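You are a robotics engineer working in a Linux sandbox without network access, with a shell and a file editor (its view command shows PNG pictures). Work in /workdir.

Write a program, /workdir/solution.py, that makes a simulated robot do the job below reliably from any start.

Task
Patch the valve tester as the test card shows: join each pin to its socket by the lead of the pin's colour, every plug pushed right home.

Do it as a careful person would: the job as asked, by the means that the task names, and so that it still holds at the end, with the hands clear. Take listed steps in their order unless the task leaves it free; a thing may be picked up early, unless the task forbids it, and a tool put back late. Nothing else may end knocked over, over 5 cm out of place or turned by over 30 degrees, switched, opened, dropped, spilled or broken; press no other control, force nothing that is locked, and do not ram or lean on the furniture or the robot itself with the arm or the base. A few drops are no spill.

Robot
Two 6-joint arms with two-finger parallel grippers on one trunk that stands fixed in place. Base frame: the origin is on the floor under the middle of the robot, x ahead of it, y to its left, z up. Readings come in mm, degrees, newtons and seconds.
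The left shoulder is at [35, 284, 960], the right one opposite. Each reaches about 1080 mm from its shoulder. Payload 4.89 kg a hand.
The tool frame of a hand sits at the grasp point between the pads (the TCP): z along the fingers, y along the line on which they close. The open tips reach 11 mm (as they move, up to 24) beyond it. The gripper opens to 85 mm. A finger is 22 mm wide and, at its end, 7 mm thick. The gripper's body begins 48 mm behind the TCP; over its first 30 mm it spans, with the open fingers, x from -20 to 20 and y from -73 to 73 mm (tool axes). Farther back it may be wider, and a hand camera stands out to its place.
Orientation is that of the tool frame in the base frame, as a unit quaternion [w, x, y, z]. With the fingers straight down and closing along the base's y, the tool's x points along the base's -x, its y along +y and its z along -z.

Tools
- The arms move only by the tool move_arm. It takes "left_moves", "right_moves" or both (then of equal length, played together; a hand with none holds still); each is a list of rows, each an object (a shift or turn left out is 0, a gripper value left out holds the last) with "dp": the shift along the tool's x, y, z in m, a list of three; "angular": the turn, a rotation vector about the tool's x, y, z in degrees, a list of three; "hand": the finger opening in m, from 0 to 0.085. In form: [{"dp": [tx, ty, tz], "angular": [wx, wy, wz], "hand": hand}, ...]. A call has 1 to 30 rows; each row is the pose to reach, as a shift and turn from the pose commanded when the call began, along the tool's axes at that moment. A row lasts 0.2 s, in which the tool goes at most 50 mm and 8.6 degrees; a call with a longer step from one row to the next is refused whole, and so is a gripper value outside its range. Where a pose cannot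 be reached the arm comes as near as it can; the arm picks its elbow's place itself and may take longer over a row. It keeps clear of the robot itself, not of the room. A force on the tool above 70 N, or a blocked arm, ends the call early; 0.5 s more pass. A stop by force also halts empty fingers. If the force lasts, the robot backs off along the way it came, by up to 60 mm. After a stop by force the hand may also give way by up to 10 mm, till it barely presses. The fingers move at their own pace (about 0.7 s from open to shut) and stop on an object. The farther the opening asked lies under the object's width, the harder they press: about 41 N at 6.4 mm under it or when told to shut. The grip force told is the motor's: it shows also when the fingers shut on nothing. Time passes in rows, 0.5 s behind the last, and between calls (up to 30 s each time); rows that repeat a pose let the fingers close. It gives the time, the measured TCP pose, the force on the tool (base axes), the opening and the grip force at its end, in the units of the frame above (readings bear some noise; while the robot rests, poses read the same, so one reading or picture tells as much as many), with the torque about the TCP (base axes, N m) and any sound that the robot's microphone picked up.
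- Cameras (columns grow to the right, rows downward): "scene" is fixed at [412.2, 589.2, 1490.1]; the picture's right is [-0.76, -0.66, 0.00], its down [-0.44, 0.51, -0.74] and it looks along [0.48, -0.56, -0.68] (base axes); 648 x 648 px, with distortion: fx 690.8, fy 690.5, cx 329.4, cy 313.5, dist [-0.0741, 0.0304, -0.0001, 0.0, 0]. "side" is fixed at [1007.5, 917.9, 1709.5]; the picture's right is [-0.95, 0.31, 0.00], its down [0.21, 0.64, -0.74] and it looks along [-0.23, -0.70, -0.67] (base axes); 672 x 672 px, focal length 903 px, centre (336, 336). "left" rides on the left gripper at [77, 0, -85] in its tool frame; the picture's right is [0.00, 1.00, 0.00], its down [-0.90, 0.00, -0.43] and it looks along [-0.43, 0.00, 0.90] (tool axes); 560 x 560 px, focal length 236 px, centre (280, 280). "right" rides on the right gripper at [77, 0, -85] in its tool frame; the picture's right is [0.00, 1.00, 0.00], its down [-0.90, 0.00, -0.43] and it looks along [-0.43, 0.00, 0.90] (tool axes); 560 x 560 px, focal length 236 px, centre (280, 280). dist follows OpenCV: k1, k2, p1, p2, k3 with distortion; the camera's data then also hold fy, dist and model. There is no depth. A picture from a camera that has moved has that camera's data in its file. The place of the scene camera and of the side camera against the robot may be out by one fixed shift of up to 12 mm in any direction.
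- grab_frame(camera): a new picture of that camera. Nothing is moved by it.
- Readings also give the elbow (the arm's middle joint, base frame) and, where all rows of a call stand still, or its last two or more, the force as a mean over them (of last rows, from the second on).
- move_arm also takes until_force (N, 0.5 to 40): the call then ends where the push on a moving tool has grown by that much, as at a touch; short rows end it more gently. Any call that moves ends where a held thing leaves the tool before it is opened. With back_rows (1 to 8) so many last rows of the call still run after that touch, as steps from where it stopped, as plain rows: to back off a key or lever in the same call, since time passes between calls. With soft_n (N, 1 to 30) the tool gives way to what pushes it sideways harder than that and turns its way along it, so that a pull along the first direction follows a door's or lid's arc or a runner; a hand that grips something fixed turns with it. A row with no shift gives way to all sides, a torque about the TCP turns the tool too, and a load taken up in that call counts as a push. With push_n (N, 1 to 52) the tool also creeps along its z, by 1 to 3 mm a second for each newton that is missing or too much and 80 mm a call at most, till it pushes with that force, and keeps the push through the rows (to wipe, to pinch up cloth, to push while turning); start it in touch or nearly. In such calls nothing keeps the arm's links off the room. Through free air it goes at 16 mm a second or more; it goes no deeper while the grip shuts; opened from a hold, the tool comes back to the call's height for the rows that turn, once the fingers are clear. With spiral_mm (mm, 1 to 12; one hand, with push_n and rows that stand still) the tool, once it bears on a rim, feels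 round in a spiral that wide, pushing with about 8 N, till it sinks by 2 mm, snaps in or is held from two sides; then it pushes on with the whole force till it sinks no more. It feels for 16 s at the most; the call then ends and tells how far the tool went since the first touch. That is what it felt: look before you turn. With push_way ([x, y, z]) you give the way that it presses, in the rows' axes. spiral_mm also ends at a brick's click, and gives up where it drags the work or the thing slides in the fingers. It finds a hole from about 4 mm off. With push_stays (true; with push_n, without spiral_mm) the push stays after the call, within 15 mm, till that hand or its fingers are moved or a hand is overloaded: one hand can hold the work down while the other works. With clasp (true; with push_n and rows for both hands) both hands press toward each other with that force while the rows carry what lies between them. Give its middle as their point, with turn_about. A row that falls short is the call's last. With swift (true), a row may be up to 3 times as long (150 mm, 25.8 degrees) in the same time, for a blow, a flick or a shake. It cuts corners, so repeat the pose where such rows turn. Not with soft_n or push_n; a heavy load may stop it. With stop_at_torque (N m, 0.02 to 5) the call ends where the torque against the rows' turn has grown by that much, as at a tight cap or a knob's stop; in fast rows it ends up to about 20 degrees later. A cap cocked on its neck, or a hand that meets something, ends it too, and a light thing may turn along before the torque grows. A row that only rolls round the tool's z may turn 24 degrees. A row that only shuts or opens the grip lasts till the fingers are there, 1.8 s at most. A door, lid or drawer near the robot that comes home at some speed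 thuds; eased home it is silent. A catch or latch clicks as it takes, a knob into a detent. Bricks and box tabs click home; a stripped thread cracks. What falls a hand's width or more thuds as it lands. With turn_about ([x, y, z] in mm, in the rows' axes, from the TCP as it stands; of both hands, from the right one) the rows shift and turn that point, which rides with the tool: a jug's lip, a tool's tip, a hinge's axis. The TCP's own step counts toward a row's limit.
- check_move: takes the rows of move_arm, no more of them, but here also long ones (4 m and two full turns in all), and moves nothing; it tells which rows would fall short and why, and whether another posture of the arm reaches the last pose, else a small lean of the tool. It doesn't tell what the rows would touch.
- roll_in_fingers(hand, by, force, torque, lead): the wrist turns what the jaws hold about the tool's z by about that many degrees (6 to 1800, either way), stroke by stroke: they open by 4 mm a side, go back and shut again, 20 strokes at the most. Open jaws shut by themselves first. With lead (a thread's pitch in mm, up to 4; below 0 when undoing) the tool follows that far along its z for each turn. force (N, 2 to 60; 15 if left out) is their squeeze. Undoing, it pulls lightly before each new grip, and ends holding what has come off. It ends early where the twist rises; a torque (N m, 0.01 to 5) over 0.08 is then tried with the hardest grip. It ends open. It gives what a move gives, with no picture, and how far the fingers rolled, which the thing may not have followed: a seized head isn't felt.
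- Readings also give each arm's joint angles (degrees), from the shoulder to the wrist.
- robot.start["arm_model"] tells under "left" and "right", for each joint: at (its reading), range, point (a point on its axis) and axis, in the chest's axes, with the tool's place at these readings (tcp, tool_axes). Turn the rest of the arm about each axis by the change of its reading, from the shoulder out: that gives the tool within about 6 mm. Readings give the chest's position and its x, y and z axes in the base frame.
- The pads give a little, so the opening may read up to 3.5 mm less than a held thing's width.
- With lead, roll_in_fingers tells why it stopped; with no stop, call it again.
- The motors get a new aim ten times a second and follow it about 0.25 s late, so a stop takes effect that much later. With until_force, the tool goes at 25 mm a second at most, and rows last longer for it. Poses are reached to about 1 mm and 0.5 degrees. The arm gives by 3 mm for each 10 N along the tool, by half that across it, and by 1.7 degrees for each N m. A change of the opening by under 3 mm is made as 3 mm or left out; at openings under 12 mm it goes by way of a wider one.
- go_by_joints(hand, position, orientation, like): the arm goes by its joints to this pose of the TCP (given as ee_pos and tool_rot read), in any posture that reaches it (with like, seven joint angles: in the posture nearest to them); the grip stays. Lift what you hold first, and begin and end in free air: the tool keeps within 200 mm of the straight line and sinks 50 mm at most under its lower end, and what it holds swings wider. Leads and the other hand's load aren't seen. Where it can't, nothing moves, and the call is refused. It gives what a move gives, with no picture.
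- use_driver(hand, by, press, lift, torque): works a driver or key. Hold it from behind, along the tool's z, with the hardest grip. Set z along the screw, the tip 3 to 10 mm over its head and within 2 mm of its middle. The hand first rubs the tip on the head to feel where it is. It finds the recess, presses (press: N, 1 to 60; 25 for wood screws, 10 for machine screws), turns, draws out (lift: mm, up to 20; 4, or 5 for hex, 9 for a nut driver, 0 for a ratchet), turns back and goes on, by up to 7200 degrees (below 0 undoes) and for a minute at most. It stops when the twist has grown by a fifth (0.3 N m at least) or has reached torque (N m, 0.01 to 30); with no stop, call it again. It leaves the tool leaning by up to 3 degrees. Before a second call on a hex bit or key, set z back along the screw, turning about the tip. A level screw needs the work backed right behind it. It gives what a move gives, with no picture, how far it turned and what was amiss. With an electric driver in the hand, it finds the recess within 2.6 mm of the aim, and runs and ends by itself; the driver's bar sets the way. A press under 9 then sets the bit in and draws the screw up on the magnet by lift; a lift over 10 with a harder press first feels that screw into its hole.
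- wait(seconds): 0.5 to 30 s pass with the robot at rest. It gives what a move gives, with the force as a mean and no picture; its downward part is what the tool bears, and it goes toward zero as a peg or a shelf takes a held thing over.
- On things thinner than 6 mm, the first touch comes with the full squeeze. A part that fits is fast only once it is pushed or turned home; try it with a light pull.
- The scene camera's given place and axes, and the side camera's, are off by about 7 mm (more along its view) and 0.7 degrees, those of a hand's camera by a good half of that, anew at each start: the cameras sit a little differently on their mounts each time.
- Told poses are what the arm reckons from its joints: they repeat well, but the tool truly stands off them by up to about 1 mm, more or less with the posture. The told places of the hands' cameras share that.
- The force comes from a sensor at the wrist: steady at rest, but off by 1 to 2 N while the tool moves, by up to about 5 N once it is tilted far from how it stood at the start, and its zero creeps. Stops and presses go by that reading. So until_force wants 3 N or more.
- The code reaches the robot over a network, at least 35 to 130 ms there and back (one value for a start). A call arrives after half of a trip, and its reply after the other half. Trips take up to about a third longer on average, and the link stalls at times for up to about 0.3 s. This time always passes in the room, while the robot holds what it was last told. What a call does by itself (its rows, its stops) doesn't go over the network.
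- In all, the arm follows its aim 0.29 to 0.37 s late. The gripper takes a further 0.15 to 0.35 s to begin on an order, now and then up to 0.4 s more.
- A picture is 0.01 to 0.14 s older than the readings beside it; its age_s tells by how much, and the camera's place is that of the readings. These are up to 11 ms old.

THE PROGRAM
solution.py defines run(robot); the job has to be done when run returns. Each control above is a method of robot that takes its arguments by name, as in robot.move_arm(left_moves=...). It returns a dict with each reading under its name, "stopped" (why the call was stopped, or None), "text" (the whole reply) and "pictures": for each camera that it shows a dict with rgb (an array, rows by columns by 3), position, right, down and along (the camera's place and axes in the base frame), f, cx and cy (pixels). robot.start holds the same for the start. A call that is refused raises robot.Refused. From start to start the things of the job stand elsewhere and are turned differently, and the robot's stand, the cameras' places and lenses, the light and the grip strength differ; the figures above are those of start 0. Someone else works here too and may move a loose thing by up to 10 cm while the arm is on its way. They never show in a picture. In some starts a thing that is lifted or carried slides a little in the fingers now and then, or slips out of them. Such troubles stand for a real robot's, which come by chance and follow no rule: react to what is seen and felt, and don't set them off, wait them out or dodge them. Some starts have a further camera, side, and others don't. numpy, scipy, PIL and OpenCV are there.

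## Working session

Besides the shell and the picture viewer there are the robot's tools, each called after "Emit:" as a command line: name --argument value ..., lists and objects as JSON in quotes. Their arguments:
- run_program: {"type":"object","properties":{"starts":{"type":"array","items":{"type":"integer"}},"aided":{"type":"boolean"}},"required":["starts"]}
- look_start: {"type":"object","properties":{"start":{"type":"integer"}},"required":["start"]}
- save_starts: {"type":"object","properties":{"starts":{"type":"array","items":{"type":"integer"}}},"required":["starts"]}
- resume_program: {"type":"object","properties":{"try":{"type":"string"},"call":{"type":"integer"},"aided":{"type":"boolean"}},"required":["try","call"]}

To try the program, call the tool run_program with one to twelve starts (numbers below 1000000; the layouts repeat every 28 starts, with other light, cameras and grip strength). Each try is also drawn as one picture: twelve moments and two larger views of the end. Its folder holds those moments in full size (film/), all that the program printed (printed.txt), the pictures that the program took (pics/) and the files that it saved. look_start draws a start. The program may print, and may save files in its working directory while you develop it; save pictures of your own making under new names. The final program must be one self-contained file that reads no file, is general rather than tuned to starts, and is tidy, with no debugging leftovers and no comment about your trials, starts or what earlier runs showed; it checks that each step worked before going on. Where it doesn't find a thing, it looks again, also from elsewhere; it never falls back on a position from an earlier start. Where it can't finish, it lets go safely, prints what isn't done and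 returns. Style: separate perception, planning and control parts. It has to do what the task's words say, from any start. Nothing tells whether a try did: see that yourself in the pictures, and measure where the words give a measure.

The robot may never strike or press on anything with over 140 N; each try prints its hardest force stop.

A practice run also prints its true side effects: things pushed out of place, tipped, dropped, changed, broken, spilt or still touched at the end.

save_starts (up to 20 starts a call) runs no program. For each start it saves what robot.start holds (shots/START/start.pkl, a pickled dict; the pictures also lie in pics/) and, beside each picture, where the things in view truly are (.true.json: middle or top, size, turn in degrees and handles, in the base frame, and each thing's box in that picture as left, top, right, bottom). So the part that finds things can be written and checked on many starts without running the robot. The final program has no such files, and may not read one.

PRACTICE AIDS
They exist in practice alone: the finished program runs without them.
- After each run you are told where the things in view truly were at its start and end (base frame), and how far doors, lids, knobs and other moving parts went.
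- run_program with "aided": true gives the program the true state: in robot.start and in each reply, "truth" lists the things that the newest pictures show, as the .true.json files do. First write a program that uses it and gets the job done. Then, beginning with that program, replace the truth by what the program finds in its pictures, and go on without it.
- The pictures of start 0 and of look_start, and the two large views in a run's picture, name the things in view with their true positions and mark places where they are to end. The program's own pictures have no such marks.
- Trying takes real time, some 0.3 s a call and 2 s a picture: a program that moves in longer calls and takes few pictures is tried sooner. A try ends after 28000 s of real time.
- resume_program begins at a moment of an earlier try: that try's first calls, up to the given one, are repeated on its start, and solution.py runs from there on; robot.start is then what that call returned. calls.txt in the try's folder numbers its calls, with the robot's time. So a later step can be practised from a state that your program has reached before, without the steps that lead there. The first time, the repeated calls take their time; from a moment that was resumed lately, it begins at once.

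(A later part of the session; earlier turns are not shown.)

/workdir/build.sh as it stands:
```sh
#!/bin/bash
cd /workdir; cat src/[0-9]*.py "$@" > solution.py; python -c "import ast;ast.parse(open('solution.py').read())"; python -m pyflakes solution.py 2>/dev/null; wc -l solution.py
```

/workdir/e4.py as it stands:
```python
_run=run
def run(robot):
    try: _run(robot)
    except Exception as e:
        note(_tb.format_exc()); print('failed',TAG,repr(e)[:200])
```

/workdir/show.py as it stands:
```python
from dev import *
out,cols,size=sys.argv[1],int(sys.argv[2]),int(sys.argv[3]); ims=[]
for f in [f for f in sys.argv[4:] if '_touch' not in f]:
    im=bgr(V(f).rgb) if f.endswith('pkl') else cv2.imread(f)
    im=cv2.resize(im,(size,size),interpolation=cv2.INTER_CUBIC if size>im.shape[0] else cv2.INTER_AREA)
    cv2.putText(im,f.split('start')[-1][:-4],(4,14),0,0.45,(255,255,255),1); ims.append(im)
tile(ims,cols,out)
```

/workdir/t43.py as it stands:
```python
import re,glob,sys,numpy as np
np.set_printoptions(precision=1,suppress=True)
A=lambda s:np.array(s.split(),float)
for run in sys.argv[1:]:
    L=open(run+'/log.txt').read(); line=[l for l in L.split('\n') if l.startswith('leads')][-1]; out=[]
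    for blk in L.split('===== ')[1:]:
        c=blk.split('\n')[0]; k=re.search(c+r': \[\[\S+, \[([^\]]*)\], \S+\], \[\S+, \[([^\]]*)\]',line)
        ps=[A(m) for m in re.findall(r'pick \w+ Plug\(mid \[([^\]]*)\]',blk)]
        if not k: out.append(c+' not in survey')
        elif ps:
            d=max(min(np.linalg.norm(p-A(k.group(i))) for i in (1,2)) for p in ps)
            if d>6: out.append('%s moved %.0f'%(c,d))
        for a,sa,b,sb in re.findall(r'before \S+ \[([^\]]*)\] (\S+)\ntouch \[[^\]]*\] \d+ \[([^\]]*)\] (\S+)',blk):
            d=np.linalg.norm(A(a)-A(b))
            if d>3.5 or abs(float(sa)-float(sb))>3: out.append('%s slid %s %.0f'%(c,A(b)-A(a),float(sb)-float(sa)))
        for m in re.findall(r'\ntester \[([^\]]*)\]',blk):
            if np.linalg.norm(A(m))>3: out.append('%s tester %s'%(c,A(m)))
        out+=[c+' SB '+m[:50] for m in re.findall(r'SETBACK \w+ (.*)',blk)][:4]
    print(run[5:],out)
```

```bash
cd /workdir; (python dry.py 0.15 runs/017_start{56,59,65,66,75,77} > o1.txt 2>&1 &  python dry.py 0 runs/016_start{29,41,42,44,45,46,48,52,54} > o2.txt 2>&1; wait); cat o1.txt o2.txt | cut -c1-700
```

```text
17_start56 29s {} {'the plug has shifted in the fingers': 1, 'a plug left the fingers': 3, 'the arm cannot push the plug home from this side': 1}
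17_start59 20s {'sink': (7, 'yellow', 'left ball 21 at [599. 198. 814.]'), 'draw_back': (6, 'yellow', 'left ball 21 at [599. 198. 812.]')} {'the plug has shifted in the fingers': 1, 'a plug left the fingers': 3, 'the arm cannot push the plug home from this side': 1}
17_start65 22s {'draw_back': (7, 'yellow', 'left ball 21 at [593. 254. 812.]')} {'the plug has shifted in the fingers': 1, 'a plug left the fingers': 3, 'the arm cannot push the plug home from this side': 1}
17_start66 19s {'sink': (7, 'yellow', 'left ball 21 at [607. 149. 813.]'), 'draw_back': (5, 'yellow', 'left ball 21 at [607. 149. 811.]')} {'the plug has shifted in the fingers': 1, 'a plug left the fingers': 3, 'the arm cannot push the plug home from this side': 1}
17_start75 25s {'sink': (7, 'yellow', 'left ball 21 at [613. 150. 813.]'), 'draw_back': (6, 'yellow', 'left ball 21 at [613. 150. 811.]')} {'the arm cannot push the plug home from this side': 1, 'the plug has shifted in the fingers': 1}
17_start77 18s {'draw_back': (7, 'yellow', 'left ball 21 at [634. 196. 813.]')} {'the plug has shifted in the fingers': 1, 'a plug left the fingers': 3, 'the arm cannot push the plug home from this side': 1}
16_start29 23s {} {}
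16_start41 20s {} {}
16_start42 17s {} {}
16_start44 19s {} {}
16_start45 18s {} {}
16_start46 19s {} {}
16_start48 14s {} {}
16_start52 18s {} {}
16_start54 21s {} {}
```

```bash
cd /workdir; ./build.sh dev_hooks.py e4.py
```

```text
2334 solution.py
```

Emit:
run_program --starts '[84,87,93,94,103,105,108,110,99,109,88,90]'

```text
start 84: the program ran to its end; ended at 1582 s after 692 calls; force stops 0; side effects: none; picture: runs/019_start84/film.png
truly, at the start (base frame, mm): brown test lead middle [720.0, 314.0, 743.0]; brown test plug middle [706.0, 228.0, 746.0], turned 2.0 degrees; brown test plug middle [740.0, 229.0, 746.0], turned 2.0 degrees; red test lead middle [865.0, -332.0, 743.0]; red test plug middle [848.0, -247.0, 746.0], turned 0.0 degrees; red test plug middle [882.0, -247.0, 746.0], turned 0.0 degrees; orange test lead middle [932.0, 292.0, 743.0]; orange test plug middle [915.0, 206.0, 746.0], turned 0.0 degrees; orange test plug middle [949.0, 206.0, 746.0], turned 0.0 degrees; yellow test lead middle [693.0, -333.0, 743.0]; yellow test plug middle [700.0, -246.0, 746.0], turned -16.0 degrees; yellow test plug middle [733.0, -256.0, 746.0], turned -16.0 degrees; green test lead middle [790.0, 344.0, 743.0]; green test plug middle [773.0, 258.0, 746.0], turned 0.0 degrees; green test plug middle [807.0, 258.0, 746.0], turned 0.0 degrees; blue test lead middle [964.0, -373.0, 743.0]
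truly, at the end (base frame, mm): brown test lead middle [814.0, 98.0, 844.0]; brown test plug middle [804.0, 118.0, 792.0], turned -114.0 degrees; brown test plug middle [848.0, 45.0, 811.0], turned 148.0 degrees; red test lead middle [806.0, 60.0, 874.0]; red test plug middle [800.0, 85.0, 792.0], turned 5.0 degrees; red test plug middle [852.0, 79.0, 811.0], turned -66.0 degrees; orange test lead middle [808.0, 79.0, 882.0]; orange test plug middle [856.0, 112.0, 811.0], turned -179.0 degrees; orange test plug middle [796.0, 51.0, 792.0], turned 175.0 degrees; yellow test lead middle [817.0, -29.0, 870.0]; yellow test plug middle [832.0, -90.0, 811.0], turned 77.0 degrees; yellow test plug middle [792.0, 17.0, 792.0], turned 10.0 degrees; green test lead middle [796.0, -60.0, 878.0]; green test plug middle [788.0, -17.0, 792.0], turned -105.0 degrees; green test plug middle [829.0, -124.0, 811.0], turned -112.0 degrees; blue test lead middle [788.0, -82.0, 853.0]
survey: the views of the tester do not agree
survey: the views of the tester do not agree
All nine leads are patched.

start 87: the program ran to its end; ended at 1462 s after 639 calls; force stops 0; side effects: none; picture: runs/019_start87/film.png
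truly, at the start (base frame, mm): brown test lead middle [676.0, 240.0, 743.0]; brown test plug middle [651.0, 156.0, 746.0], turned -5.0 degrees; brown test plug middle [684.0, 153.0, 746.0], turned -5.0 degrees; red test lead middle [815.0, -432.0, 743.0]; red test plug middle [798.0, -346.0, 746.0], turned 0.0 degrees; red test plug middle [832.0, -346.0, 746.0], turned 0.0 degrees; orange test lead middle [875.0, 213.0, 743.0]; orange test plug middle [865.0, 126.0, 746.0], turned 5.0 degrees; orange test plug middle [899.0, 129.0, 746.0], turned 5.0 degrees; yellow test lead middle [689.0, -391.0, 743.0]; yellow test plug middle [655.0, -311.0, 746.0], turned 12.0 degrees; yellow test plug middle [689.0, -304.0, 746.0], turned 12.0 degrees; green test lead middle [650.0, 73.0, 743.0]; green test plug middle [637.0, -14.0, 746.0], turned 3.0 degrees; green test plug middle [671.0, -12.0, 746.0], turned 3.0 degrees; blue test lead middle [940.0, -451.0, 743.0]
truly, at the end (base frame, mm): brown test lead middle [759.0, -45.0, 878.0]; brown test plug middle [811.0, -67.0, 811.0], turned 129.0 degrees; brown test plug middle [758.0, 0.0, 792.0], turned -173.0 degrees; red test lead middle [755.0, -25.0, 880.0]; red test plug middle [811.0, -34.0, 811.0], turned -116.0 degrees; red test plug middle [758.0, -34.0, 792.0], turned 58.0 degrees; orange test lead middle [773.0, -45.0, 881.0]; orange test plug middle [811.0, 0.0, 811.0], turned 137.0 degrees; orange test plug middle [759.0, -68.0, 792.0], turned -172.0 degrees; yellow test lead middle [778.0, -143.0, 878.0]; yellow test plug middle [813.0, -204.0, 811.0], turned 95.0 degrees; yellow test plug middle [759.0, -102.0, 792.0], turned 27.0 degrees; green test lead middle [781.0, -176.0, 876.0]; green test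 plug middle [760.0, -136.0, 792.0], turned -152.0 degrees; green test plug middle [814.0, -238.0, 811.0], turned -98.0 degrees; blue test lead middle [767.0, -198.0, 846.0]
All nine leads are patched.

start 93: the program ran to its end; ended at 1433 s after 644 calls; force stops 0; side effects: none; picture: runs/019_start93/film.png
truly, at the start (base frame, mm): brown test lead middle [698.0, 208.0, 743.0]; brown test plug middle [645.0, 139.0, 746.0], turned -26.0 degrees; brown test plug middle [676.0, 124.0, 746.0], turned -26.0 degrees; red test lead middle [815.0, -382.0, 743.0]; red test plug middle [798.0, -297.0, 746.0], turned 0.0 degrees; red test plug middle [832.0, -297.0, 746.0], turned 0.0 degrees; orange test lead middle [882.0, 242.0, 743.0]; orange test plug middle [865.0, 156.0, 746.0], turned 0.0 degrees; orange test plug middle [899.0, 156.0, 746.0], turned 0.0 degrees; yellow test lead middle [671.0, -249.0, 743.0]; yellow test plug middle [643.0, -167.0, 746.0], turned 8.0 degrees; yellow test plug middle [677.0, -162.0, 746.0], turned 8.0 degrees; green test lead middle [745.0, 242.0, 744.0]; green test plug middle [728.0, 157.0, 746.0], turned -5.0 degrees; green test plug middle [761.0, 156.0, 746.0], turned 0.0 degrees; blue test lead middle [942.0, -423.0, 743.0]
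truly, at the end (base frame, mm): brown test lead middle [770.0, 20.0, 880.0]; brown test plug middle [821.0, -7.0, 811.0], turned 157.0 degrees; brown test plug middle [766.0, 59.0, 792.0], turned -176.0 degrees; red test lead middle [764.0, 34.0, 880.0]; red test plug middle [820.0, 27.0, 811.0], turned -114.0 degrees; red test plug middle [767.0, 25.0, 792.0], turned 57.0 degrees; orange test lead middle [781.0, 17.0, 882.0]; orange test plug middle [819.0, 61.0, 811.0], turned 157.0 degrees; orange test plug middle [769.0, -9.0, 792.0], turned -179.0 degrees; yellow test lead middle [792.0, -82.0, 876.0]; yellow test plug middle [826.0, -143.0, 812.0], turned 109.0 degrees; yellow test plug middle [770.0, -43.0, 792.0], turned 17.0 degrees; green test lead middle [766.0, -133.0, 872.0]; green test plug middle [827.0, -177.0, 811.0], turned -40.0 degrees; green test plug middle [771.0, -76.0, 792.0], turned -167.0 degrees; blue test lead middle [779.0, -141.0, 844.0]
All nine leads are patched.

start 94: the program ran to its end; ended at 1450 s after 673 calls; force stops 0; side effects: none; picture: runs/019_start94/film.png
truly, at the start (base frame, mm): brown test lead middle [668.0, 133.0, 743.0]; brown test plug middle [658.0, 47.0, 746.0], turned 5.0 degrees; brown test plug middle [692.0, 50.0, 746.0], turned 5.0 degrees; red test lead middle [828.0, -487.0, 743.0]; red test plug middle [797.0, -402.0, 746.0], turned 9.0 degrees; red test plug middle [832.0, -404.0, 746.0], turned 10.0 degrees; orange test lead middle [882.0, 142.0, 743.0]; orange test plug middle [865.0, 56.0, 746.0], turned 0.0 degrees; orange test plug middle [899.0, 56.0, 746.0], turned 0.0 degrees; yellow test lead middle [659.0, -441.0, 743.0]; yellow test plug middle [644.0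, -355.0, 746.0], turned -2.0 degrees; yellow test plug middle [678.0, -356.0, 746.0], turned -2.0 degrees; green test lead middle [743.0, 130.0, 743.0]; green test plug middle [726.0, 44.0, 746.0], turned 0.0 degrees; green test plug middle [760.0, 45.0, 746.0], turned 0.0 degrees; blue test lead middle [867.0, -525.0, 744.0]
truly, at the end (base frame, mm): brown test lead middle [758.0, -105.0, 864.0]; brown test plug middle [808.0, -115.0, 811.0], turned 133.0 degrees; brown test plug middle [755.0, -47.0, 792.0], turned -173.0 degrees; red test lead middle [760.0, -106.0, 866.0]; red test plug middle [755.0, -81.0, 792.0], turned 149.0 degrees; red test plug middle [808.0, -81.0, 811.0], turned 99.0 degrees; orange test lead middle [768.0, -94.0, 880.0]; orange test plug middle [808.0, -47.0, 811.0], turned 127.0 degrees; orange test plug middle [755.0, -115.0, 792.0], turned -179.0 degrees; yellow test lead middle [780.0, -193.0, 876.0]; yellow test plug middle [809.0, -251.0, 811.0], turned 88.0 degrees; yellow test plug middle [756.0, -149.0, 792.0], turned 14.0 degrees; green test lead middle [769.0, -230.0, 880.0]; green test plug middle [756.0, -183.0, 792.0], turned -148.0 degrees; green test plug middle [809.0, -285.0, 811.0], turned -104.0 degrees; blue test lead middle [763.0, -247.0, 854.0]
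red lead: the fingers missed the plug
All nine leads are patched.

start 103: the program ran to its end; ended at 1619 s after 687 calls; force stops 0; side effects: none; picture: runs/019_start103/film.png
truly, at the start (base frame, mm): brown test lead middle [733.0, 127.0, 745.0]; brown test plug middle [698.0, 48.0, 746.0], turned -16.0 degrees; brown test plug middle [730.0, 39.0, 746.0], turned -16.0 degrees; red test lead middle [868.0, -404.0, 743.0]; red test plug middle [850.0, -318.0, 746.0], turned 0.0 degrees; red test plug middle [884.0, -318.0, 746.0], turned 0.0 degrees; orange test lead middle [932.0, 242.0, 743.0]; orange test plug middle [915.0, 156.0, 746.0], turned 0.0 degrees; orange test plug middle [949.0, 156.0, 746.0], turned 0.0 degrees; yellow test lead middle [723.0, -423.0, 743.0]; yellow test plug middle [698.0, -339.0, 746.0], turned 6.0 degrees; yellow test plug middle [733.0, -336.0, 746.0], turned 5.0 degrees; green test lead middle [680.0, 210.0, 743.0]; green test plug middle [697.0, 124.0, 746.0], turned 23.0 degrees; green test plug middle [729.0, 138.0, 746.0], turned 23.0 degrees; blue test lead middle [949.0, -427.0, 743.0]
truly, at the end (base frame, mm): brown test lead middle [845.0, 49.0, 865.0]; brown test plug middle [884.0, -7.0, 811.0], turned 156.0 degrees; brown test plug middle [839.0, 67.0, 792.0], turned 169.0 degrees; red test lead middle [833.0, 44.0, 880.0]; red test plug middle [888.0, 27.0, 811.0], turned -153.0 degrees; red test plug middle [835.0, 33.0, 792.0], turned 68.0 degrees; orange test lead middle [846.0, 25.0, 882.0]; orange test plug middle [891.0, 61.0, 811.0], turned 150.0 degrees; orange test plug middle [831.0, -1.0, 792.0], turned -176.0 degrees; yellow test lead middle [846.0, -75.0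, 874.0]; yellow test plug middle [868.0, -142.0, 811.0], turned 100.0 degrees; yellow test plug middle [828.0, -35.0, 792.0], turned 17.0 degrees; green test lead middle [808.0, -124.0, 869.0]; green test plug middle [865.0, -176.0, 811.0], turned -48.0 degrees; green test plug middle [824.0, -68.0, 792.0], turned -167.0 degrees; blue test lead middle [825.0, -130.0, 853.0]
purple lead: the fingers missed the plug
purple lead: the fingers missed the plug
purple lead: a plug left the fingers
All nine leads are patched.

start 105: the program ran to its end; ended at 1556 s after 683 calls; force stops 0; side effects: none; picture: runs/019_start105/film.png
truly, at the start (base frame, mm): brown test lead middle [701.0, 92.0, 743.0]; brown test plug middle [643.0, 27.0, 746.0], turned -30.0 degrees; brown test plug middle [673.0, 10.0, 746.0], turned -30.0 degrees; red test lead middle [801.0, -502.0, 743.0]; red test plug middle [798.0, -415.0, 746.0], turned -9.0 degrees; red test plug middle [831.0, -420.0, 746.0], turned -9.0 degrees; orange test lead middle [882.0, 142.0, 743.0]; orange test plug middle [865.0, 56.0, 746.0], turned 0.0 degrees; orange test plug middle [899.0, 56.0, 746.0], turned 0.0 degrees; yellow test lead middle [690.0, -502.0, 743.0]; yellow test plug middle [655.0, -422.0, 746.0], turned 13.0 degrees; yellow test plug middle [688.0, -414.0, 746.0], turned 13.0 degrees; green test lead middle [744.0, 142.0, 743.0]; green test plug middle [727.0, 56.0, 746.0], turned 0.0 degrees; green test plug middle [761.0, 56.0, 746.0], turned 0.0 degrees; blue test lead middle [942.0, -482.0, 743.0]
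truly, at the end (base frame, mm): brown test lead middle [798.0, -44.0, 846.0]; brown test plug middle [787.0, -28.0, 792.0], turned -73.0 degrees; brown test plug middle [830.0, -102.0, 811.0], turned 93.0 degrees; red test lead middle [781.0, -51.0, 880.0]; red test plug middle [835.0, -68.0, 811.0], turned -122.0 degrees; red test plug middle [783.0, -61.0, 792.0], turned 46.0 degrees; orange test lead middle [796.0, -76.0, 880.0]; orange test plug middle [839.0, -35.0, 811.0], turned 123.0 degrees; orange test plug middle [778.0, -95.0, 792.0], turned 173.0 degrees; yellow test lead middle [789.0, -175.0, 877.0]; yellow test plug middle [812.0, -237.0, 811.0], turned 80.0 degrees; yellow test plug middle [774.0, -129.0, 792.0], turned 8.0 degrees; green test lead middle [760.0, -215.0, 875.0]; green test plug middle [808.0, -271.0, 811.0], turned 77.0 degrees; green test plug middle [769.0, -163.0, 792.0], turned 92.0 degrees; blue test lead middle [768.0, -227.0, 848.0]
green lead: the fingers missed the plug
green lead: the fingers missed the plug
All nine leads are patched.

start 108: the program ran to its end; ended at 1462 s after 645 calls; force stops 0; side effects: none; picture: runs/019_start108/film.png
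truly, at the start (base frame, mm): brown test lead middle [627.0, 297.0, 743.0]; brown test plug middle [642.0, 212.0, 746.0], turned 21.0 degrees; brown test plug middle [674.0, 224.0, 746.0], turned 21.0 degrees; red test lead middle [728.0, -221.0, 743.0]; red test plug middle [687.0, -146.0, 746.0], turned -3.0 degrees; red test plug middle [721.0, -147.0, 746.0], turned -3.0 degrees; orange test lead middle [876.0, 312.0, 743.0]; orange test plug middle [867.0, 226.0, 746.0], turned 5.0 degrees; orange test plug middle [900.0, 229.0, 746.0], turned 5.0 degrees; yellow test lead middle [690.0, -376.0, 743.0]; yellow test plug middle [651.0, -298.0, 746.0], turned 15.0 degrees; yellow test plug middle [684.0, -289.0, 746.0], turned 15.0 degrees; green test lead middle [753.0, 317.0, 743.0]; green test plug middle [729.0, 234.0, 746.0], turned -5.0 degrees; green test plug middle [762.0, 231.0, 746.0], turned -5.0 degrees; blue test lead middle [888.0, -363.0, 743.0]
truly, at the end (base frame, mm): brown test lead middle [812.0, 84.0, 845.0]; brown test plug middle [798.0, 101.0, 792.0], turned -104.0 degrees; brown test plug middle [853.0, 35.0, 811.0], turned 142.0 degrees; red test lead middle [818.0, 55.0, 874.0]; red test plug middle [799.0, 67.0, 792.0], turned 73.0 degrees; red test plug middle [852.0, 69.0, 811.0], turned -33.0 degrees; orange test lead middle [810.0, 61.0, 882.0]; orange test plug middle [850.0, 103.0, 811.0], turned 178.0 degrees; orange test plug middle [801.0, 33.0, 792.0], turned -179.0 degrees; yellow test lead middle [796.0, -60.0, 873.0]; yellow test plug middle [802.0, -1.0, 792.0], turned -67.0 degrees; yellow test plug middle [859.0, -101.0, 811.0], turned 141.0 degrees; green test lead middle [797.0, -92.0, 869.0]; green test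 plug middle [860.0, -135.0, 811.0], turned -40.0 degrees; green test plug middle [803.0, -35.0, 792.0], turned -141.0 degrees; blue test lead middle [812.0, -99.0, 854.0]
All nine leads are patched.

start 110: the program ran to its end; ended at 1436 s after 647 calls; force stops 0; side effects: none; picture: runs/019_start110/film.png
truly, at the start (base frame, mm): brown test lead middle [670.0, 293.0, 743.0]; brown test plug middle [656.0, 207.0, 746.0], turned 2.0 degrees; brown test plug middle [690.0, 208.0, 746.0], turned 2.0 degrees; red test lead middle [814.0, -360.0, 743.0]; red test plug middle [799.0, -274.0, 746.0], turned -1.0 degrees; red test plug middle [833.0, -275.0, 746.0], turned -1.0 degrees; orange test lead middle [882.0, 292.0, 743.0]; orange test plug middle [865.0, 206.0, 746.0], turned 0.0 degrees; orange test plug middle [899.0, 206.0, 746.0], turned 0.0 degrees; yellow test lead middle [641.0, -365.0, 743.0]; yellow test plug middle [633.0, -278.0, 746.0], turned -7.0 degrees; yellow test plug middle [667.0, -282.0, 746.0], turned -6.0 degrees; green test lead middle [751.0, 293.0, 743.0]; green test plug middle [728.0, 209.0, 746.0], turned -4.0 degrees; green test plug middle [762.0, 206.0, 746.0], turned -4.0 degrees; blue test lead middle [881.0, -367.0, 743.0]
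truly, at the end (base frame, mm): brown test lead middle [747.0, 93.0, 845.0]; brown test plug middle [731.0, 103.0, 792.0], turned -103.0 degrees; brown test plug middle [789.0, 39.0, 811.0], turned 104.0 degrees; red test lead middle [745.0, 46.0, 873.0]; red test plug middle [734.0, 70.0, 792.0], turned 24.0 degrees; red test plug middle [786.0, 73.0, 811.0], turned -64.0 degrees; orange test lead middle [747.0, 61.0, 881.0]; orange test plug middle [784.0, 107.0, 811.0], turned 141.0 degrees; orange test plug middle [736.0, 36.0, 792.0], turned -177.0 degrees; yellow test lead middle [771.0, -39.0, 872.0]; yellow test plug middle [797.0, -96.0, 812.0], turned 88.0 degrees; yellow test plug middle [738.0, 2.0, 792.0], turned 34.0 degrees; green test lead middle [758.0, -75.0, 879.0]; green test plug middle [741.0, -32.0, 792.0], turned -142.0 degrees; green test plug middle [800.0, -130.0, 811.0], turned -104.0 degrees; blue test lead middle [753.0, -96.0, 853.0]
All nine leads are patched.

start 99: the program ran to its end; ended at 1469 s after 647 calls; force stops 0; side effects: none; picture: runs/019_start99/film.png
truly, at the start (base frame, mm): brown test lead middle [690.0, 244.0, 743.0]; brown test plug middle [656.0, 164.0, 746.0], turned -11.0 degrees; brown test plug middle [690.0, 157.0, 746.0], turned -11.0 degrees; red test lead middle [815.0, -382.0, 743.0]; red test plug middle [798.0, -297.0, 746.0], turned 0.0 degrees; red test plug middle [832.0, -297.0, 746.0], turned 0.0 degrees; orange test lead middle [877.0, 227.0, 743.0]; orange test plug middle [865.0, 140.0, 746.0], turned 4.0 degrees; orange test plug middle [899.0, 142.0, 746.0], turned 4.0 degrees; yellow test lead middle [627.0, -332.0, 743.0]; yellow test plug middle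 [649.0, -247.0, 746.0], turned -26.0 degrees; yellow test plug middle [680.0, -262.0, 746.0], turned -26.0 degrees; green test lead middle [686.0, 154.0, 745.0]; green test plug middle [662.0, 70.0, 746.0], turned -1.0 degrees; green test plug middle [696.0, 69.0, 746.0], turned -1.0 degrees; blue test lead middle [889.0, -378.0, 743.0]
truly, at the end (base frame, mm): brown test lead middle [767.0, 25.0, 880.0]; brown test plug middle [817.0, -3.0, 811.0], turned 151.0 degrees; brown test plug middle [765.0, 65.0, 792.0], turned -176.0 degrees; red test lead middle [762.0, 41.0, 880.0]; red test plug middle [818.0, 31.0, 811.0], turned -117.0 degrees; red test plug middle [765.0, 31.0, 792.0], turned 55.0 degrees; orange test lead middle [778.0, 22.0, 882.0]; orange test plug middle [818.0, 65.0, 811.0], turned 155.0 degrees; orange test plug middle [765.0, -3.0, 792.0], turned 177.0 degrees; yellow test lead middle [793.0, -81.0, 872.0]; yellow test plug middle [816.0, -139.0, 811.0], turned 88.0 degrees; yellow test plug middle [764.0, -37.0, 792.0], turned 13.0 degrees; green test lead middle [775.0, -117.0, 877.0]; green test plug middle [816.0, -173.0, 811.0], turned 89.0 degrees; green test plug middle [764.0, -71.0, 792.0], turned 66.0 degrees; blue test lead middle [771.0, -135.0, 853.0]
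All nine leads are patched.

start 109: the program ran to its end; ended at 1521 s after 647 calls; force stops 0; side effects: none; picture: runs/019_start109/film.png
truly, at the start (base frame, mm): brown test lead middle [742.0, 202.0, 745.0]; brown test plug middle [702.0, 129.0, 746.0], turned -23.0 degrees; brown test plug middle [733.0, 115.0, 746.0], turned -23.0 degrees; red test lead middle [860.0, -322.0, 743.0]; red test plug middle [845.0, -236.0, 746.0], turned -1.0 degrees; red test plug middle [879.0, -237.0, 746.0], turned -1.0 degrees; orange test lead middle [932.0, 292.0, 743.0]; orange test plug middle [915.0, 206.0, 746.0], turned 0.0 degrees; orange test plug middle [949.0, 206.0, 746.0], turned 0.0 degrees; yellow test lead middle [686.0, -248.0, 743.0]; yellow test plug middle [686.0, -161.0, 746.0], turned -11.0 degrees; yellow test plug middle [719.0, -168.0, 746.0], turned -11.0 degrees; green test lead middle [708.0, 289.0, 743.0]; green test plug middle [690.0, 204.0, 746.0], turned -1.0 degrees; green test plug middle [724.0, 203.0, 746.0], turned -1.0 degrees; blue test lead middle [1043.0, -320.0, 743.0]
truly, at the end (base frame, mm): brown test lead middle [834.0, 111.0, 871.0]; brown test plug middle [874.0, 57.0, 811.0], turned 175.0 degrees; brown test plug middle [825.0, 128.0, 792.0], turned -150.0 degrees; red test lead middle [820.0, 113.0, 876.0]; red test plug middle [875.0, 91.0, 811.0], turned -147.0 degrees; red test plug middle [823.0, 94.0, 792.0], turned 64.0 degrees; orange test lead middle [816.0, 98.0, 875.0]; orange test plug middle [821.0, 60.0, 792.0], turned -116.0 degrees; orange test plug middle [877.0, 125.0, 811.0], turned 142.0 degrees; yellow test lead middle [847.0, -17.0, 867.0]; yellow test plug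 middle [867.0, -79.0, 811.0], turned 102.0 degrees; yellow test plug middle [819.0, 26.0, 792.0], turned -15.0 degrees; green test lead middle [805.0, -65.0, 862.0]; green test plug middle [865.0, -113.0, 811.0], turned -45.0 degrees; green test plug middle [818.0, -8.0, 792.0], turned -140.0 degrees; blue test lead middle [821.0, -72.0, 853.0]
All nine leads are patched.

start 88: the program ran to its end; ended at 125 s after 73 calls; force stops 0; side effects: none; picture: runs/019_start88/film.png
truly, at the start (base frame, mm): brown test lead middle [692.0, 194.0, 743.0]; brown test plug middle [658.0, 113.0, 746.0], turned -11.0 degrees; brown test plug middle [692.0, 107.0, 746.0], turned -11.0 degrees; red test lead middle [811.0, -358.0, 743.0]; red test plug middle [798.0, -272.0, 746.0], turned -3.0 degrees; red test plug middle [832.0, -273.0, 746.0], turned -3.0 degrees; orange test lead middle [887.0, 294.0, 743.0]; orange test plug middle [869.0, 209.0, 746.0], turned -1.0 degrees; orange test plug middle [903.0, 208.0, 746.0], turned -1.0 degrees; yellow test lead middle [641.0, -216.0, 743.0]; yellow test plug middle [647.0, -129.0, 746.0], turned -15.0 degrees; yellow test plug middle [679.0, -137.0, 746.0], turned -15.0 degrees; green test lead middle [760.0, 327.0, 743.0]; green test plug middle [725.0, 248.0, 746.0], turned -13.0 degrees; green test plug middle [758.0, 240.0, 746.0], turned -13.0 degrees; blue test lead middle [891.0, -330.0, 743.0]
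truly, at the end (base frame, mm): brown test lead middle [692.0, 194.0, 743.0]; brown test plug middle [658.0, 113.0, 746.0], turned -11.0 degrees; brown test plug middle [692.0, 107.0, 746.0], turned -11.0 degrees; red test lead middle [811.0, -358.0, 743.0]; red test plug middle [798.0, -272.0, 746.0], turned -3.0 degrees; red test plug middle [832.0, -273.0, 746.0], turned -3.0 degrees; orange test lead middle [887.0, 294.0, 743.0]; orange test plug middle [869.0, 209.0, 746.0], turned -1.0 degrees; orange test plug middle [903.0, 208.0, 746.0], turned -1.0 degrees; yellow test lead middle [641.0, -216.0, 743.0]; yellow test plug middle [647.0, -129.0, 746.0], turned -15.0 degrees; yellow test plug middle [679.0, -137.0, 746.0], turned -15.0 degrees; green test lead middle [760.0, 327.0, 743.0]; green test plug middle [725.0, 248.0, 746.0], turned -13.0 degrees; green test plug middle [758.0, 240.0, 746.0], turned -13.0 degrees; blue test lead middle [891.0, -330.0, 743.0]
survey: the views of the tester do not agree
survey: the views of the tester do not agree
survey: the views of the tester do not agree
Stopped: the bench could not be surveyed.
Not patched: brown, red, orange, yellow, green, blue, purple, grey, white.

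start 90: the program ran to its end; ended at 1484 s after 658 calls; force stops 0; side effects: none; picture: runs/019_start90/film.png
truly, at the start (base frame, mm): brown test lead middle [684.0, 160.0, 743.0]; brown test plug middle [675.0, 74.0, 746.0], turned 5.0 degrees; brown test plug middle [708.0, 77.0, 746.0], turned 5.0 degrees; red test lead middle [814.0, -421.0, 743.0]; red test plug middle [795.0, -336.0, 746.0], turned 1.0 degrees; red test plug middle [829.0, -335.0, 746.0], turned 1.0 degrees; orange test lead middle [883.0, 242.0, 743.0]; orange test plug middle [865.0, 157.0, 746.0], turned 0.0 degrees; orange test plug middle [899.0, 156.0, 746.0], turned 0.0 degrees; yellow test lead middle [637.0, -427.0, 743.0]; yellow test plug middle [653.0, -341.0, 746.0], turned -22.0 degrees; yellow test plug middle [684.0, -353.0, 746.0], turned -21.0 degrees; green test lead middle [739.0, 251.0, 743.0]; green test plug middle [722.0, 165.0, 746.0], turned 0.0 degrees; green test plug middle [756.0, 165.0, 746.0], turned 0.0 degrees; blue test lead middle [955.0, -398.0, 743.0]
truly, at the end (base frame, mm): brown test lead middle [786.0, 21.0, 879.0]; brown test plug middle [840.0, -4.0, 811.0], turned 129.0 degrees; brown test plug middle [786.0, 64.0, 792.0], turned -173.0 degrees; red test lead middle [797.0, 6.0, 874.0]; red test plug middle [787.0, 30.0, 792.0], turned 15.0 degrees; red test plug middle [839.0, 30.0, 811.0], turned -66.0 degrees; orange test lead middle [798.0, 20.0, 881.0]; orange test plug middle [839.0, 64.0, 811.0], turned 139.0 degrees; orange test plug middle [787.0, -4.0, 792.0], turned 178.0 degrees; yellow test lead middle [814.0, -83.0, 874.0]; yellow test plug middle [840.0, -140.0, 811.0], turned 82.0 degrees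; yellow test plug middle [787.0, -38.0, 792.0], turned 17.0 degrees; green test lead middle [779.0, -129.0, 871.0]; green test plug middle [840.0, -174.0, 811.0], turned -41.0 degrees; green test plug middle [787.0, -72.0, 792.0], turned 176.0 degrees; blue test lead middle [795.0, -136.0, 849.0]
All nine leads are patched.
```

```bash
cd /workdir; grep -H "^calibrated" runs/01[79]_start*/log.txt | sed 's/runs.//; s/.log.txt:calibrated//' | cut -c1-220; cat src/20_panel.py
```

```text
017_start111 [ 837.4 -183.6  782.4] 7.69 {left: [-0.7 -0.3  4.9  0.3 -0.4  0.3], right: [ 0.1 -1.7 -0.9  0.1  0.1 -0.1]} {left: 45, right: 84} 0.47
017_start56 [791.4 -16.4 781.2] -6.51 {left: [-0.8 -0.3  1.9  0.2  0.1 -0.7], right: [ 1.7 -2.6  5.   0.2 -0.4 -0.3]} {left: 93, right: 80} 0.57
017_start58 [ 798.1 -132.9  781.5] 9.36 {left: [-2.  -3.8  0.8 -0.1  0.5  0. ], right: [-3.1 -0.8 -6.8  0.1  0.2 -0.1]} {left: 76, right: 76} 0.51
017_start59 [ 763.8 -136.3  782.8] 0.81 {left: [-2.   1.9  2.2  0.1  0.  -0.2], right: [ 1.6 -0.4  0.9 -0.2 -0.5  0.1]} {left: 77, right: 84} 0.49
017_start61 [ 776.1 -177.7  782.6] -2.06 {left: [ 0.2  5.7 -2.8  0.1 -0.  -0. ], right: [-3.3  4.9  5.8  0.2  0.4 -0. ]} {left: 76, right: 76} 0.48
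017_start63 [ 832.4 -114.9  783.2] 2.12 {left: [-2.2  2.3 -4.1  0.  -0.4  0.2], right: [ 2.9  1.3  3.5 -0.1  0.5  0.6]} {left: 74, right: 84} 0.47
017_start65 [775.  -76.2 782.1] 2.19 {left: [ 2.6 -1.2 -0.6  0.4  0.  -0.4], right: [-4.   3.3 -4.8  0.2  0.2 -0.3]} {left: 99, right: 80} 0.53
017_start66 [ 760.4 -184.3  782.5] 0.50 {left: [ 0.2  5.8 -2.9 -0.1  0.1  0.1], right: [-2.3  4.7 -0.1  0.2  0.3  0. ]} {left: 76, right: 84} 0.45
017_start68 [833.9 -14.3 781.5] -7.22 {left: [-2.2  1.3  5.  -0.1 -0.2 -0.2], right: [-0.   0.2  3.1  0.2  0.5 -0.1]} {left: 89, right: 72} 0.51
017_start75 [826.8 -68.2 782.2] -6.36 {left: [ 2.   2.3 -2.3 -0.2 -0.1 -0.2], right: [-0.5  2.2 -1.5  0.4  0.3  0.1]} {left: 80, right: 83} 0.43
017_start77 [ 772.9 -161.8  782.1] -7.56 {left: [-0.3 -2.   1.2  0.1 -0.4  0.2], right: [-5.7 -0.5 -0.3  0.6 -0.3  0.1]} {left: 83, right: 80} 0.45
017_start83 [ 837.7 -183.3  783.6] 7.61 {left: [ 3.2 -0.5 -4.5  0.  -0.4 -0.2], right: [ 0.8 -4.  -4.2 -0.  -0.  -0.4]} {left: 46, right: 75} 0.49
019_start103 [827.8 -68.8 782.4] -6.48 {left: [ 1.4 -2.4 -3.6 -0.   0.  -0.3], right: [ 1.4 -0.9  5.3 -0.2  0.2  0.1]} {left: 78, right: 72} 0.50
019_start105 [ 772.8 -163.2  782.6] -7.56 {left: [ 4.7  0.7 -8.5 -0.1 -0.2 -0.3], right: [ 1.4  0.8 -1.8 -0.3 -0.1  0.3]} {left: 75, right: 75} 0.51
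019_start108 [807.3 -34.9 782.4] 2.40 {left: [ 2.1 -0.9 -2.  -0.1  0.3  0.4], right: [ 2.1  5.3 -4.2  0.2  0.2  0. ]} {left: 90, right: 73} 0.46
019_start109 [821.6  -8.  782.8] -2.92 {left: [-4.9 -1.7  8.6  0.2  0.2 -0.2], right: [-2.7 -4.3 -3.9  0.  -0.  -0. ]} {left: 97, right: 81} 0.44
019_start110 [744.6 -31.7 782.5] 4.10 {left: [-0.9 -2.4  5.   0.1  0.2 -0.3], right: [-0.4  2.9 -2.   0.7 -0.  -0.1]} {left: 86, right: 72} 0.46
019_start84 [792.2 -17.5 782.7] -6.40 {left: [ 2.3  1.4 -8.6  0.1 -0.1 -0. ], right: [0. 0. 0. 0. 0. 0.]} {left: 90, right: 0} 0.42
019_start84 [792.2 -17.6 782.5] -6.35 {left: [ 1.9  1.1 -8.4  0.2 -0.1 -0.1], right: [0. 0. 0. 0. 0. 0.]} {left: 91, right: 0} 0.42
019_start84 [792.6 -17.9 782.4] -6.47 {left: [ 2.1  0.8 -8.2  0.  -0.2 -0. ], right: [ 0.9 -0.5 16.8  0.4  0.6 -0.1]} {left: 90, right: 77} 0.51
019_start87 [ 763.9 -135.2  782.6] 0.79 {left: [ 4.8  2.9  2.7  0.6  0.1 -0.1], right: [-0.2  2.8  3.5  0.3 -0.5 -0.3]} {left: 73, right: 83} 0.51
019_start88 [804.5 -11.9 782.7] -1.14 {left: [-0.7 -0.8 -7.6 -0.3 -0.1 -0.2], right: [0. 0. 0. 0. 0. 0.]} {left: 88, right: 0} 0.40
019_start88 [804.5 -11.5 782.5] -1.21 {left: [-0.1 -1.  -7.5 -0.3 -0.1 -0.2], right: [0. 0. 0. 0. 0. 0.]} {left: 88, right: 0} 0.40
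019_start88 [804.5 -12.  782.5] -1.07 {left: [-0.9 -0.9 -7.5 -0.3 -0.1 -0.2], right: [0. 0. 0. 0. 0. 0.]} {left: 87, right: 0} 0.43
019_start90 [791.1 -71.6 782.1] 0.40 {left: [ 0.3 -2.2 11.  -0.   0.   0. ], right: [ 6.9  0.2  6.2 -0.3  0.2 -0.1]} {left: 87, right: 72} 0.51
019_start93 [775.2 -75.9 782.3] 2.10 {left: [-0.4 -1.7 -0.7  0.4  0.   0.1], right: [ 2.2  3.3  4.9  0.7 -0.4 -0.1]} {left: 94, right: 84} 0.50
019_start94 [ 760.1 -182.8  782.5] 0.40 {left: [-0.9 -0.4  1.8  0.   0.2  0.8], right: [ 2.4  2.  -0.   0.4  0.2  0.2]} {left: 77, right: 84} 0.52
019_start99 [767.7 -71.6 781.9] -0.43 {left: [-1.1 -1.8  1.   0.5 -0.3  0.1], right: [-1.4  3.6  0.1  0.2 -0.1  0.2]} {left: 98, right: 84} 0.52
# --- the tester

# The white pin has the panel's own colour, so it is of no use as a mark.
MARKS = [(row, column) for row in (0, 1) for column in range(9) if (row, column) != (0, 8)]


def disc_map(view, xs, ys, height, radius):
    """How much each place of a level plane looks like a disc on the pale panel."""
    pale = view.sample(level_grid(xs, ys, height)).min(axis=2)
    step = xs[1] - xs[0]
    offsets = np.arange(-8, 9) * step
    distance = np.hypot(*np.meshgrid(offsets, offsets))
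    inner = (distance < radius - 3).astype(np.float32)
    inside = cv2.filter2D(pale, -1, inner / inner.sum())
    arcs = []
    for angle in np.arange(0, 360, 60):
        dx, dy = heading(angle)[:2] * (radius + 5) / step
        arcs.append(cv2.warpAffine(cv2.blur(pale, (3, 3)), np.float32([[1, 0, dx], [0, 1, dy]]),
                                   pale.shape[::-1]))
    around = np.sort(arcs, axis=0)[1]
    return np.clip((around - inside) / (around + inside + 40), 0, 0.3)


def search_tester(view, heights):
    """The place where the pattern of sockets fits best, and how well (0 to 1)."""
    step = 2.0
    xs, ys = np.arange(450, 1200, step), np.arange(-600, 600, step)
    rise = ROW_GAP * np.sin(np.radians(SLOPE))
    best, best_score = None, 0.0
    for height in heights:
        maps = [cv2.dilate(disc_map(view, xs, ys, height + rise * row, DISC_RADII[row]),
                           np.ones((3, 3))) for row in (0, 1)]
        for yaw in np.arange(-40, 41, 2.0):
            pattern = Tester(np.zeros(3), yaw)
            total = np.zeros_like(maps[0])
            for row, column in MARKS:
                dx, dy = np.round(pattern.socket(row, column)[:2] / step).astype(int)
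                total += np.roll(maps[row], (-dx, -dy), axis=(0, 1))
            total = cv2.blur(total, (3, 3)) / (0.3 * len(MARKS))
            i, j = np.unravel_index(total.argmax(), total.shape)
            if total[i, j] > best_score:
                best, best_score = Tester([xs[i], ys[j], height], yaw), float(total[i, j])
    return best, best_score


def find_disc(view, tester, mark, reach):
    """The pixel of a socket's middle, from the rim of its disc; None if it is hidden."""
    radius = DISC_RADII[mark[0]]
    angles = np.linspace(0, 2 * np.pi, 36, endpoint=False)
    spokes = np.column_stack([np.cos(angles), np.sin(angles)])
    plane = np.array([tester.row, tester.uphill])
    centre = tester.socket(*mark)
    for span in (reach, 2.0):
        radii = np.arange(radius - span - 1.5, radius + span + 1.6, 0.25)
        colour = view.sample(centre + (spokes @ plane)[:, None] * radii[:, None])
        pale = cv2.GaussianBlur(colour.min(axis=2), (7, 1), 1.5)
        rise = pale[:, 8:] - pale[:, :-8]
        peak = np.clip(rise.argmax(axis=1), 1, rise.shape[1] - 2)
        before, top, after = (rise[np.arange(36), peak + k] for k in (-1, 0, 1))
        fine = np.clip(0.5 * (after - before) / (2 * top - before - after + 1e-6), -1, 1)
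        miss = radii[4] + 0.25 * (peak + fine) - radius
        sharp = top > max(12.0, 0.5 * np.percentile(top, 75))
        if sharp.sum() < 20:
            return None
        model = np.column_stack([spokes, np.ones(36)])
        weight = sharp.astype(float)
        for _ in range(6):
            fit = np.linalg.lstsq(model * weight[:, None], miss * weight, rcond=None)[0]
            left = miss - model @ fit
            weight = sharp / np.sqrt(1 + (left / 0.4) ** 2)
        centre = centre + fit[:2] @ plane
    if (sharp & (np.abs(left) < 0.6)).sum() < 24 or abs(fit[2]) > 0.8:
        return None
    return view.project(centre)


def find_discs(view, tester, reach=3.0):
    found = {mark: find_disc(view, tester, mark, reach) for mark in MARKS}
    return {mark: pixel for mark, pixel in found.items() if pixel is not None}


def disc_errors(view, tester, discs):
    if not discs:
        return np.zeros(0)
    points = np.array([tester.socket(*mark) for mark in discs])
    return (view.project(points) - np.array(list(discs.values()))).ravel()


def follow_tester(view, tester, mark, reach):
    """The tester as a view shows it round one socket, and how many sockets bear that out.

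    reach is how far it may lie from where it is thought to be, in mm.
    """
    before = tester
    for span in (reach, 2.0):
        discs = find_discs(view, tester, span)
        if not discs:
            return tester, 0
        doubts = np.repeat([0.4 + np.linalg.norm(tester.socket(*other) - tester.socket(*mark)) / 50
                            for other in discs], 2)

        def errors(x):
            guess = Tester(before.origin + x[:3], before.yaw + x[3])
            return np.append(disc_errors(view, guess, discs) / doubts, x / (reach, reach, 1, reach / 10))

        x = least_squares(errors, np.zeros(4), loss="soft_l1").x
        tester = Tester(before.origin + x[:3], before.yaw + x[3])
    return tester, len(discs)


def calibrate(views, tester, mounts):
    """Fit the tester and the cameras' mounts to views: (tester, mounts, sockets seen by each, miss)."""
    for reach in (5.0, 3.0, 2.0):
        discs = [find_discs(view, tester, reach) for view in views]

        def errors(x):
            guess = Tester(x[:3], x[3])
            for view in views:
                view.set_mount(x[4:10] if view.hand == "left" else x[10:16])
            spread = np.tile([4.0, 4.0, 4.0, 0.4, 0.4, 0.4], 2)
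            return np.concatenate([disc_errors(view, guess, seen) / 0.6
                                   for view, seen in zip(views, discs)] + [x[4:] / spread])

        start = np.concatenate([tester.origin, [tester.yaw], mounts["left"], mounts["right"]])
        x = least_squares(errors, start, loss="soft_l1").x
        misses = errors(x)[:-12] * 0.6
        tester, mounts = Tester(x[:3], x[3]), {"left": x[4:10], "right": x[10:16]}
    counts = {hand: sum(len(seen) for view, seen in zip(views, discs) if view.hand == hand) for hand in HANDS}
    return tester, mounts, counts, float(np.sqrt(np.mean(misses ** 2))) if len(misses) else 99.0
```

```bash
cd /workdir; python show.py v/a.png 4 420 $(ls runs/019_start88/s0*.pkl | head -12); grep -c thud runs/019_start*/log.txt | grep -v ":0"; python t43.py runs/019_start{84,87,93,94,103,105,108,110,99,109,90} | cut -c1-300
```

```text
runs/019_start99/log.txt:1
019_start84 []
019_start87 []
019_start93 []
019_start94 ['red moved 31', 'red SB the fingers missed the plug']
019_start103 ['purple SB the fingers missed the plug', 'purple SB the fingers missed the plug', 'purple SB a plug left the fingers']
019_start105 ['green moved 23', 'green SB the fingers missed the plug', 'green SB the fingers missed the plug']
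019_start108 []
019_start110 []
019_start99 ['green moved 129']
019_start109 []
019_start90 []
```

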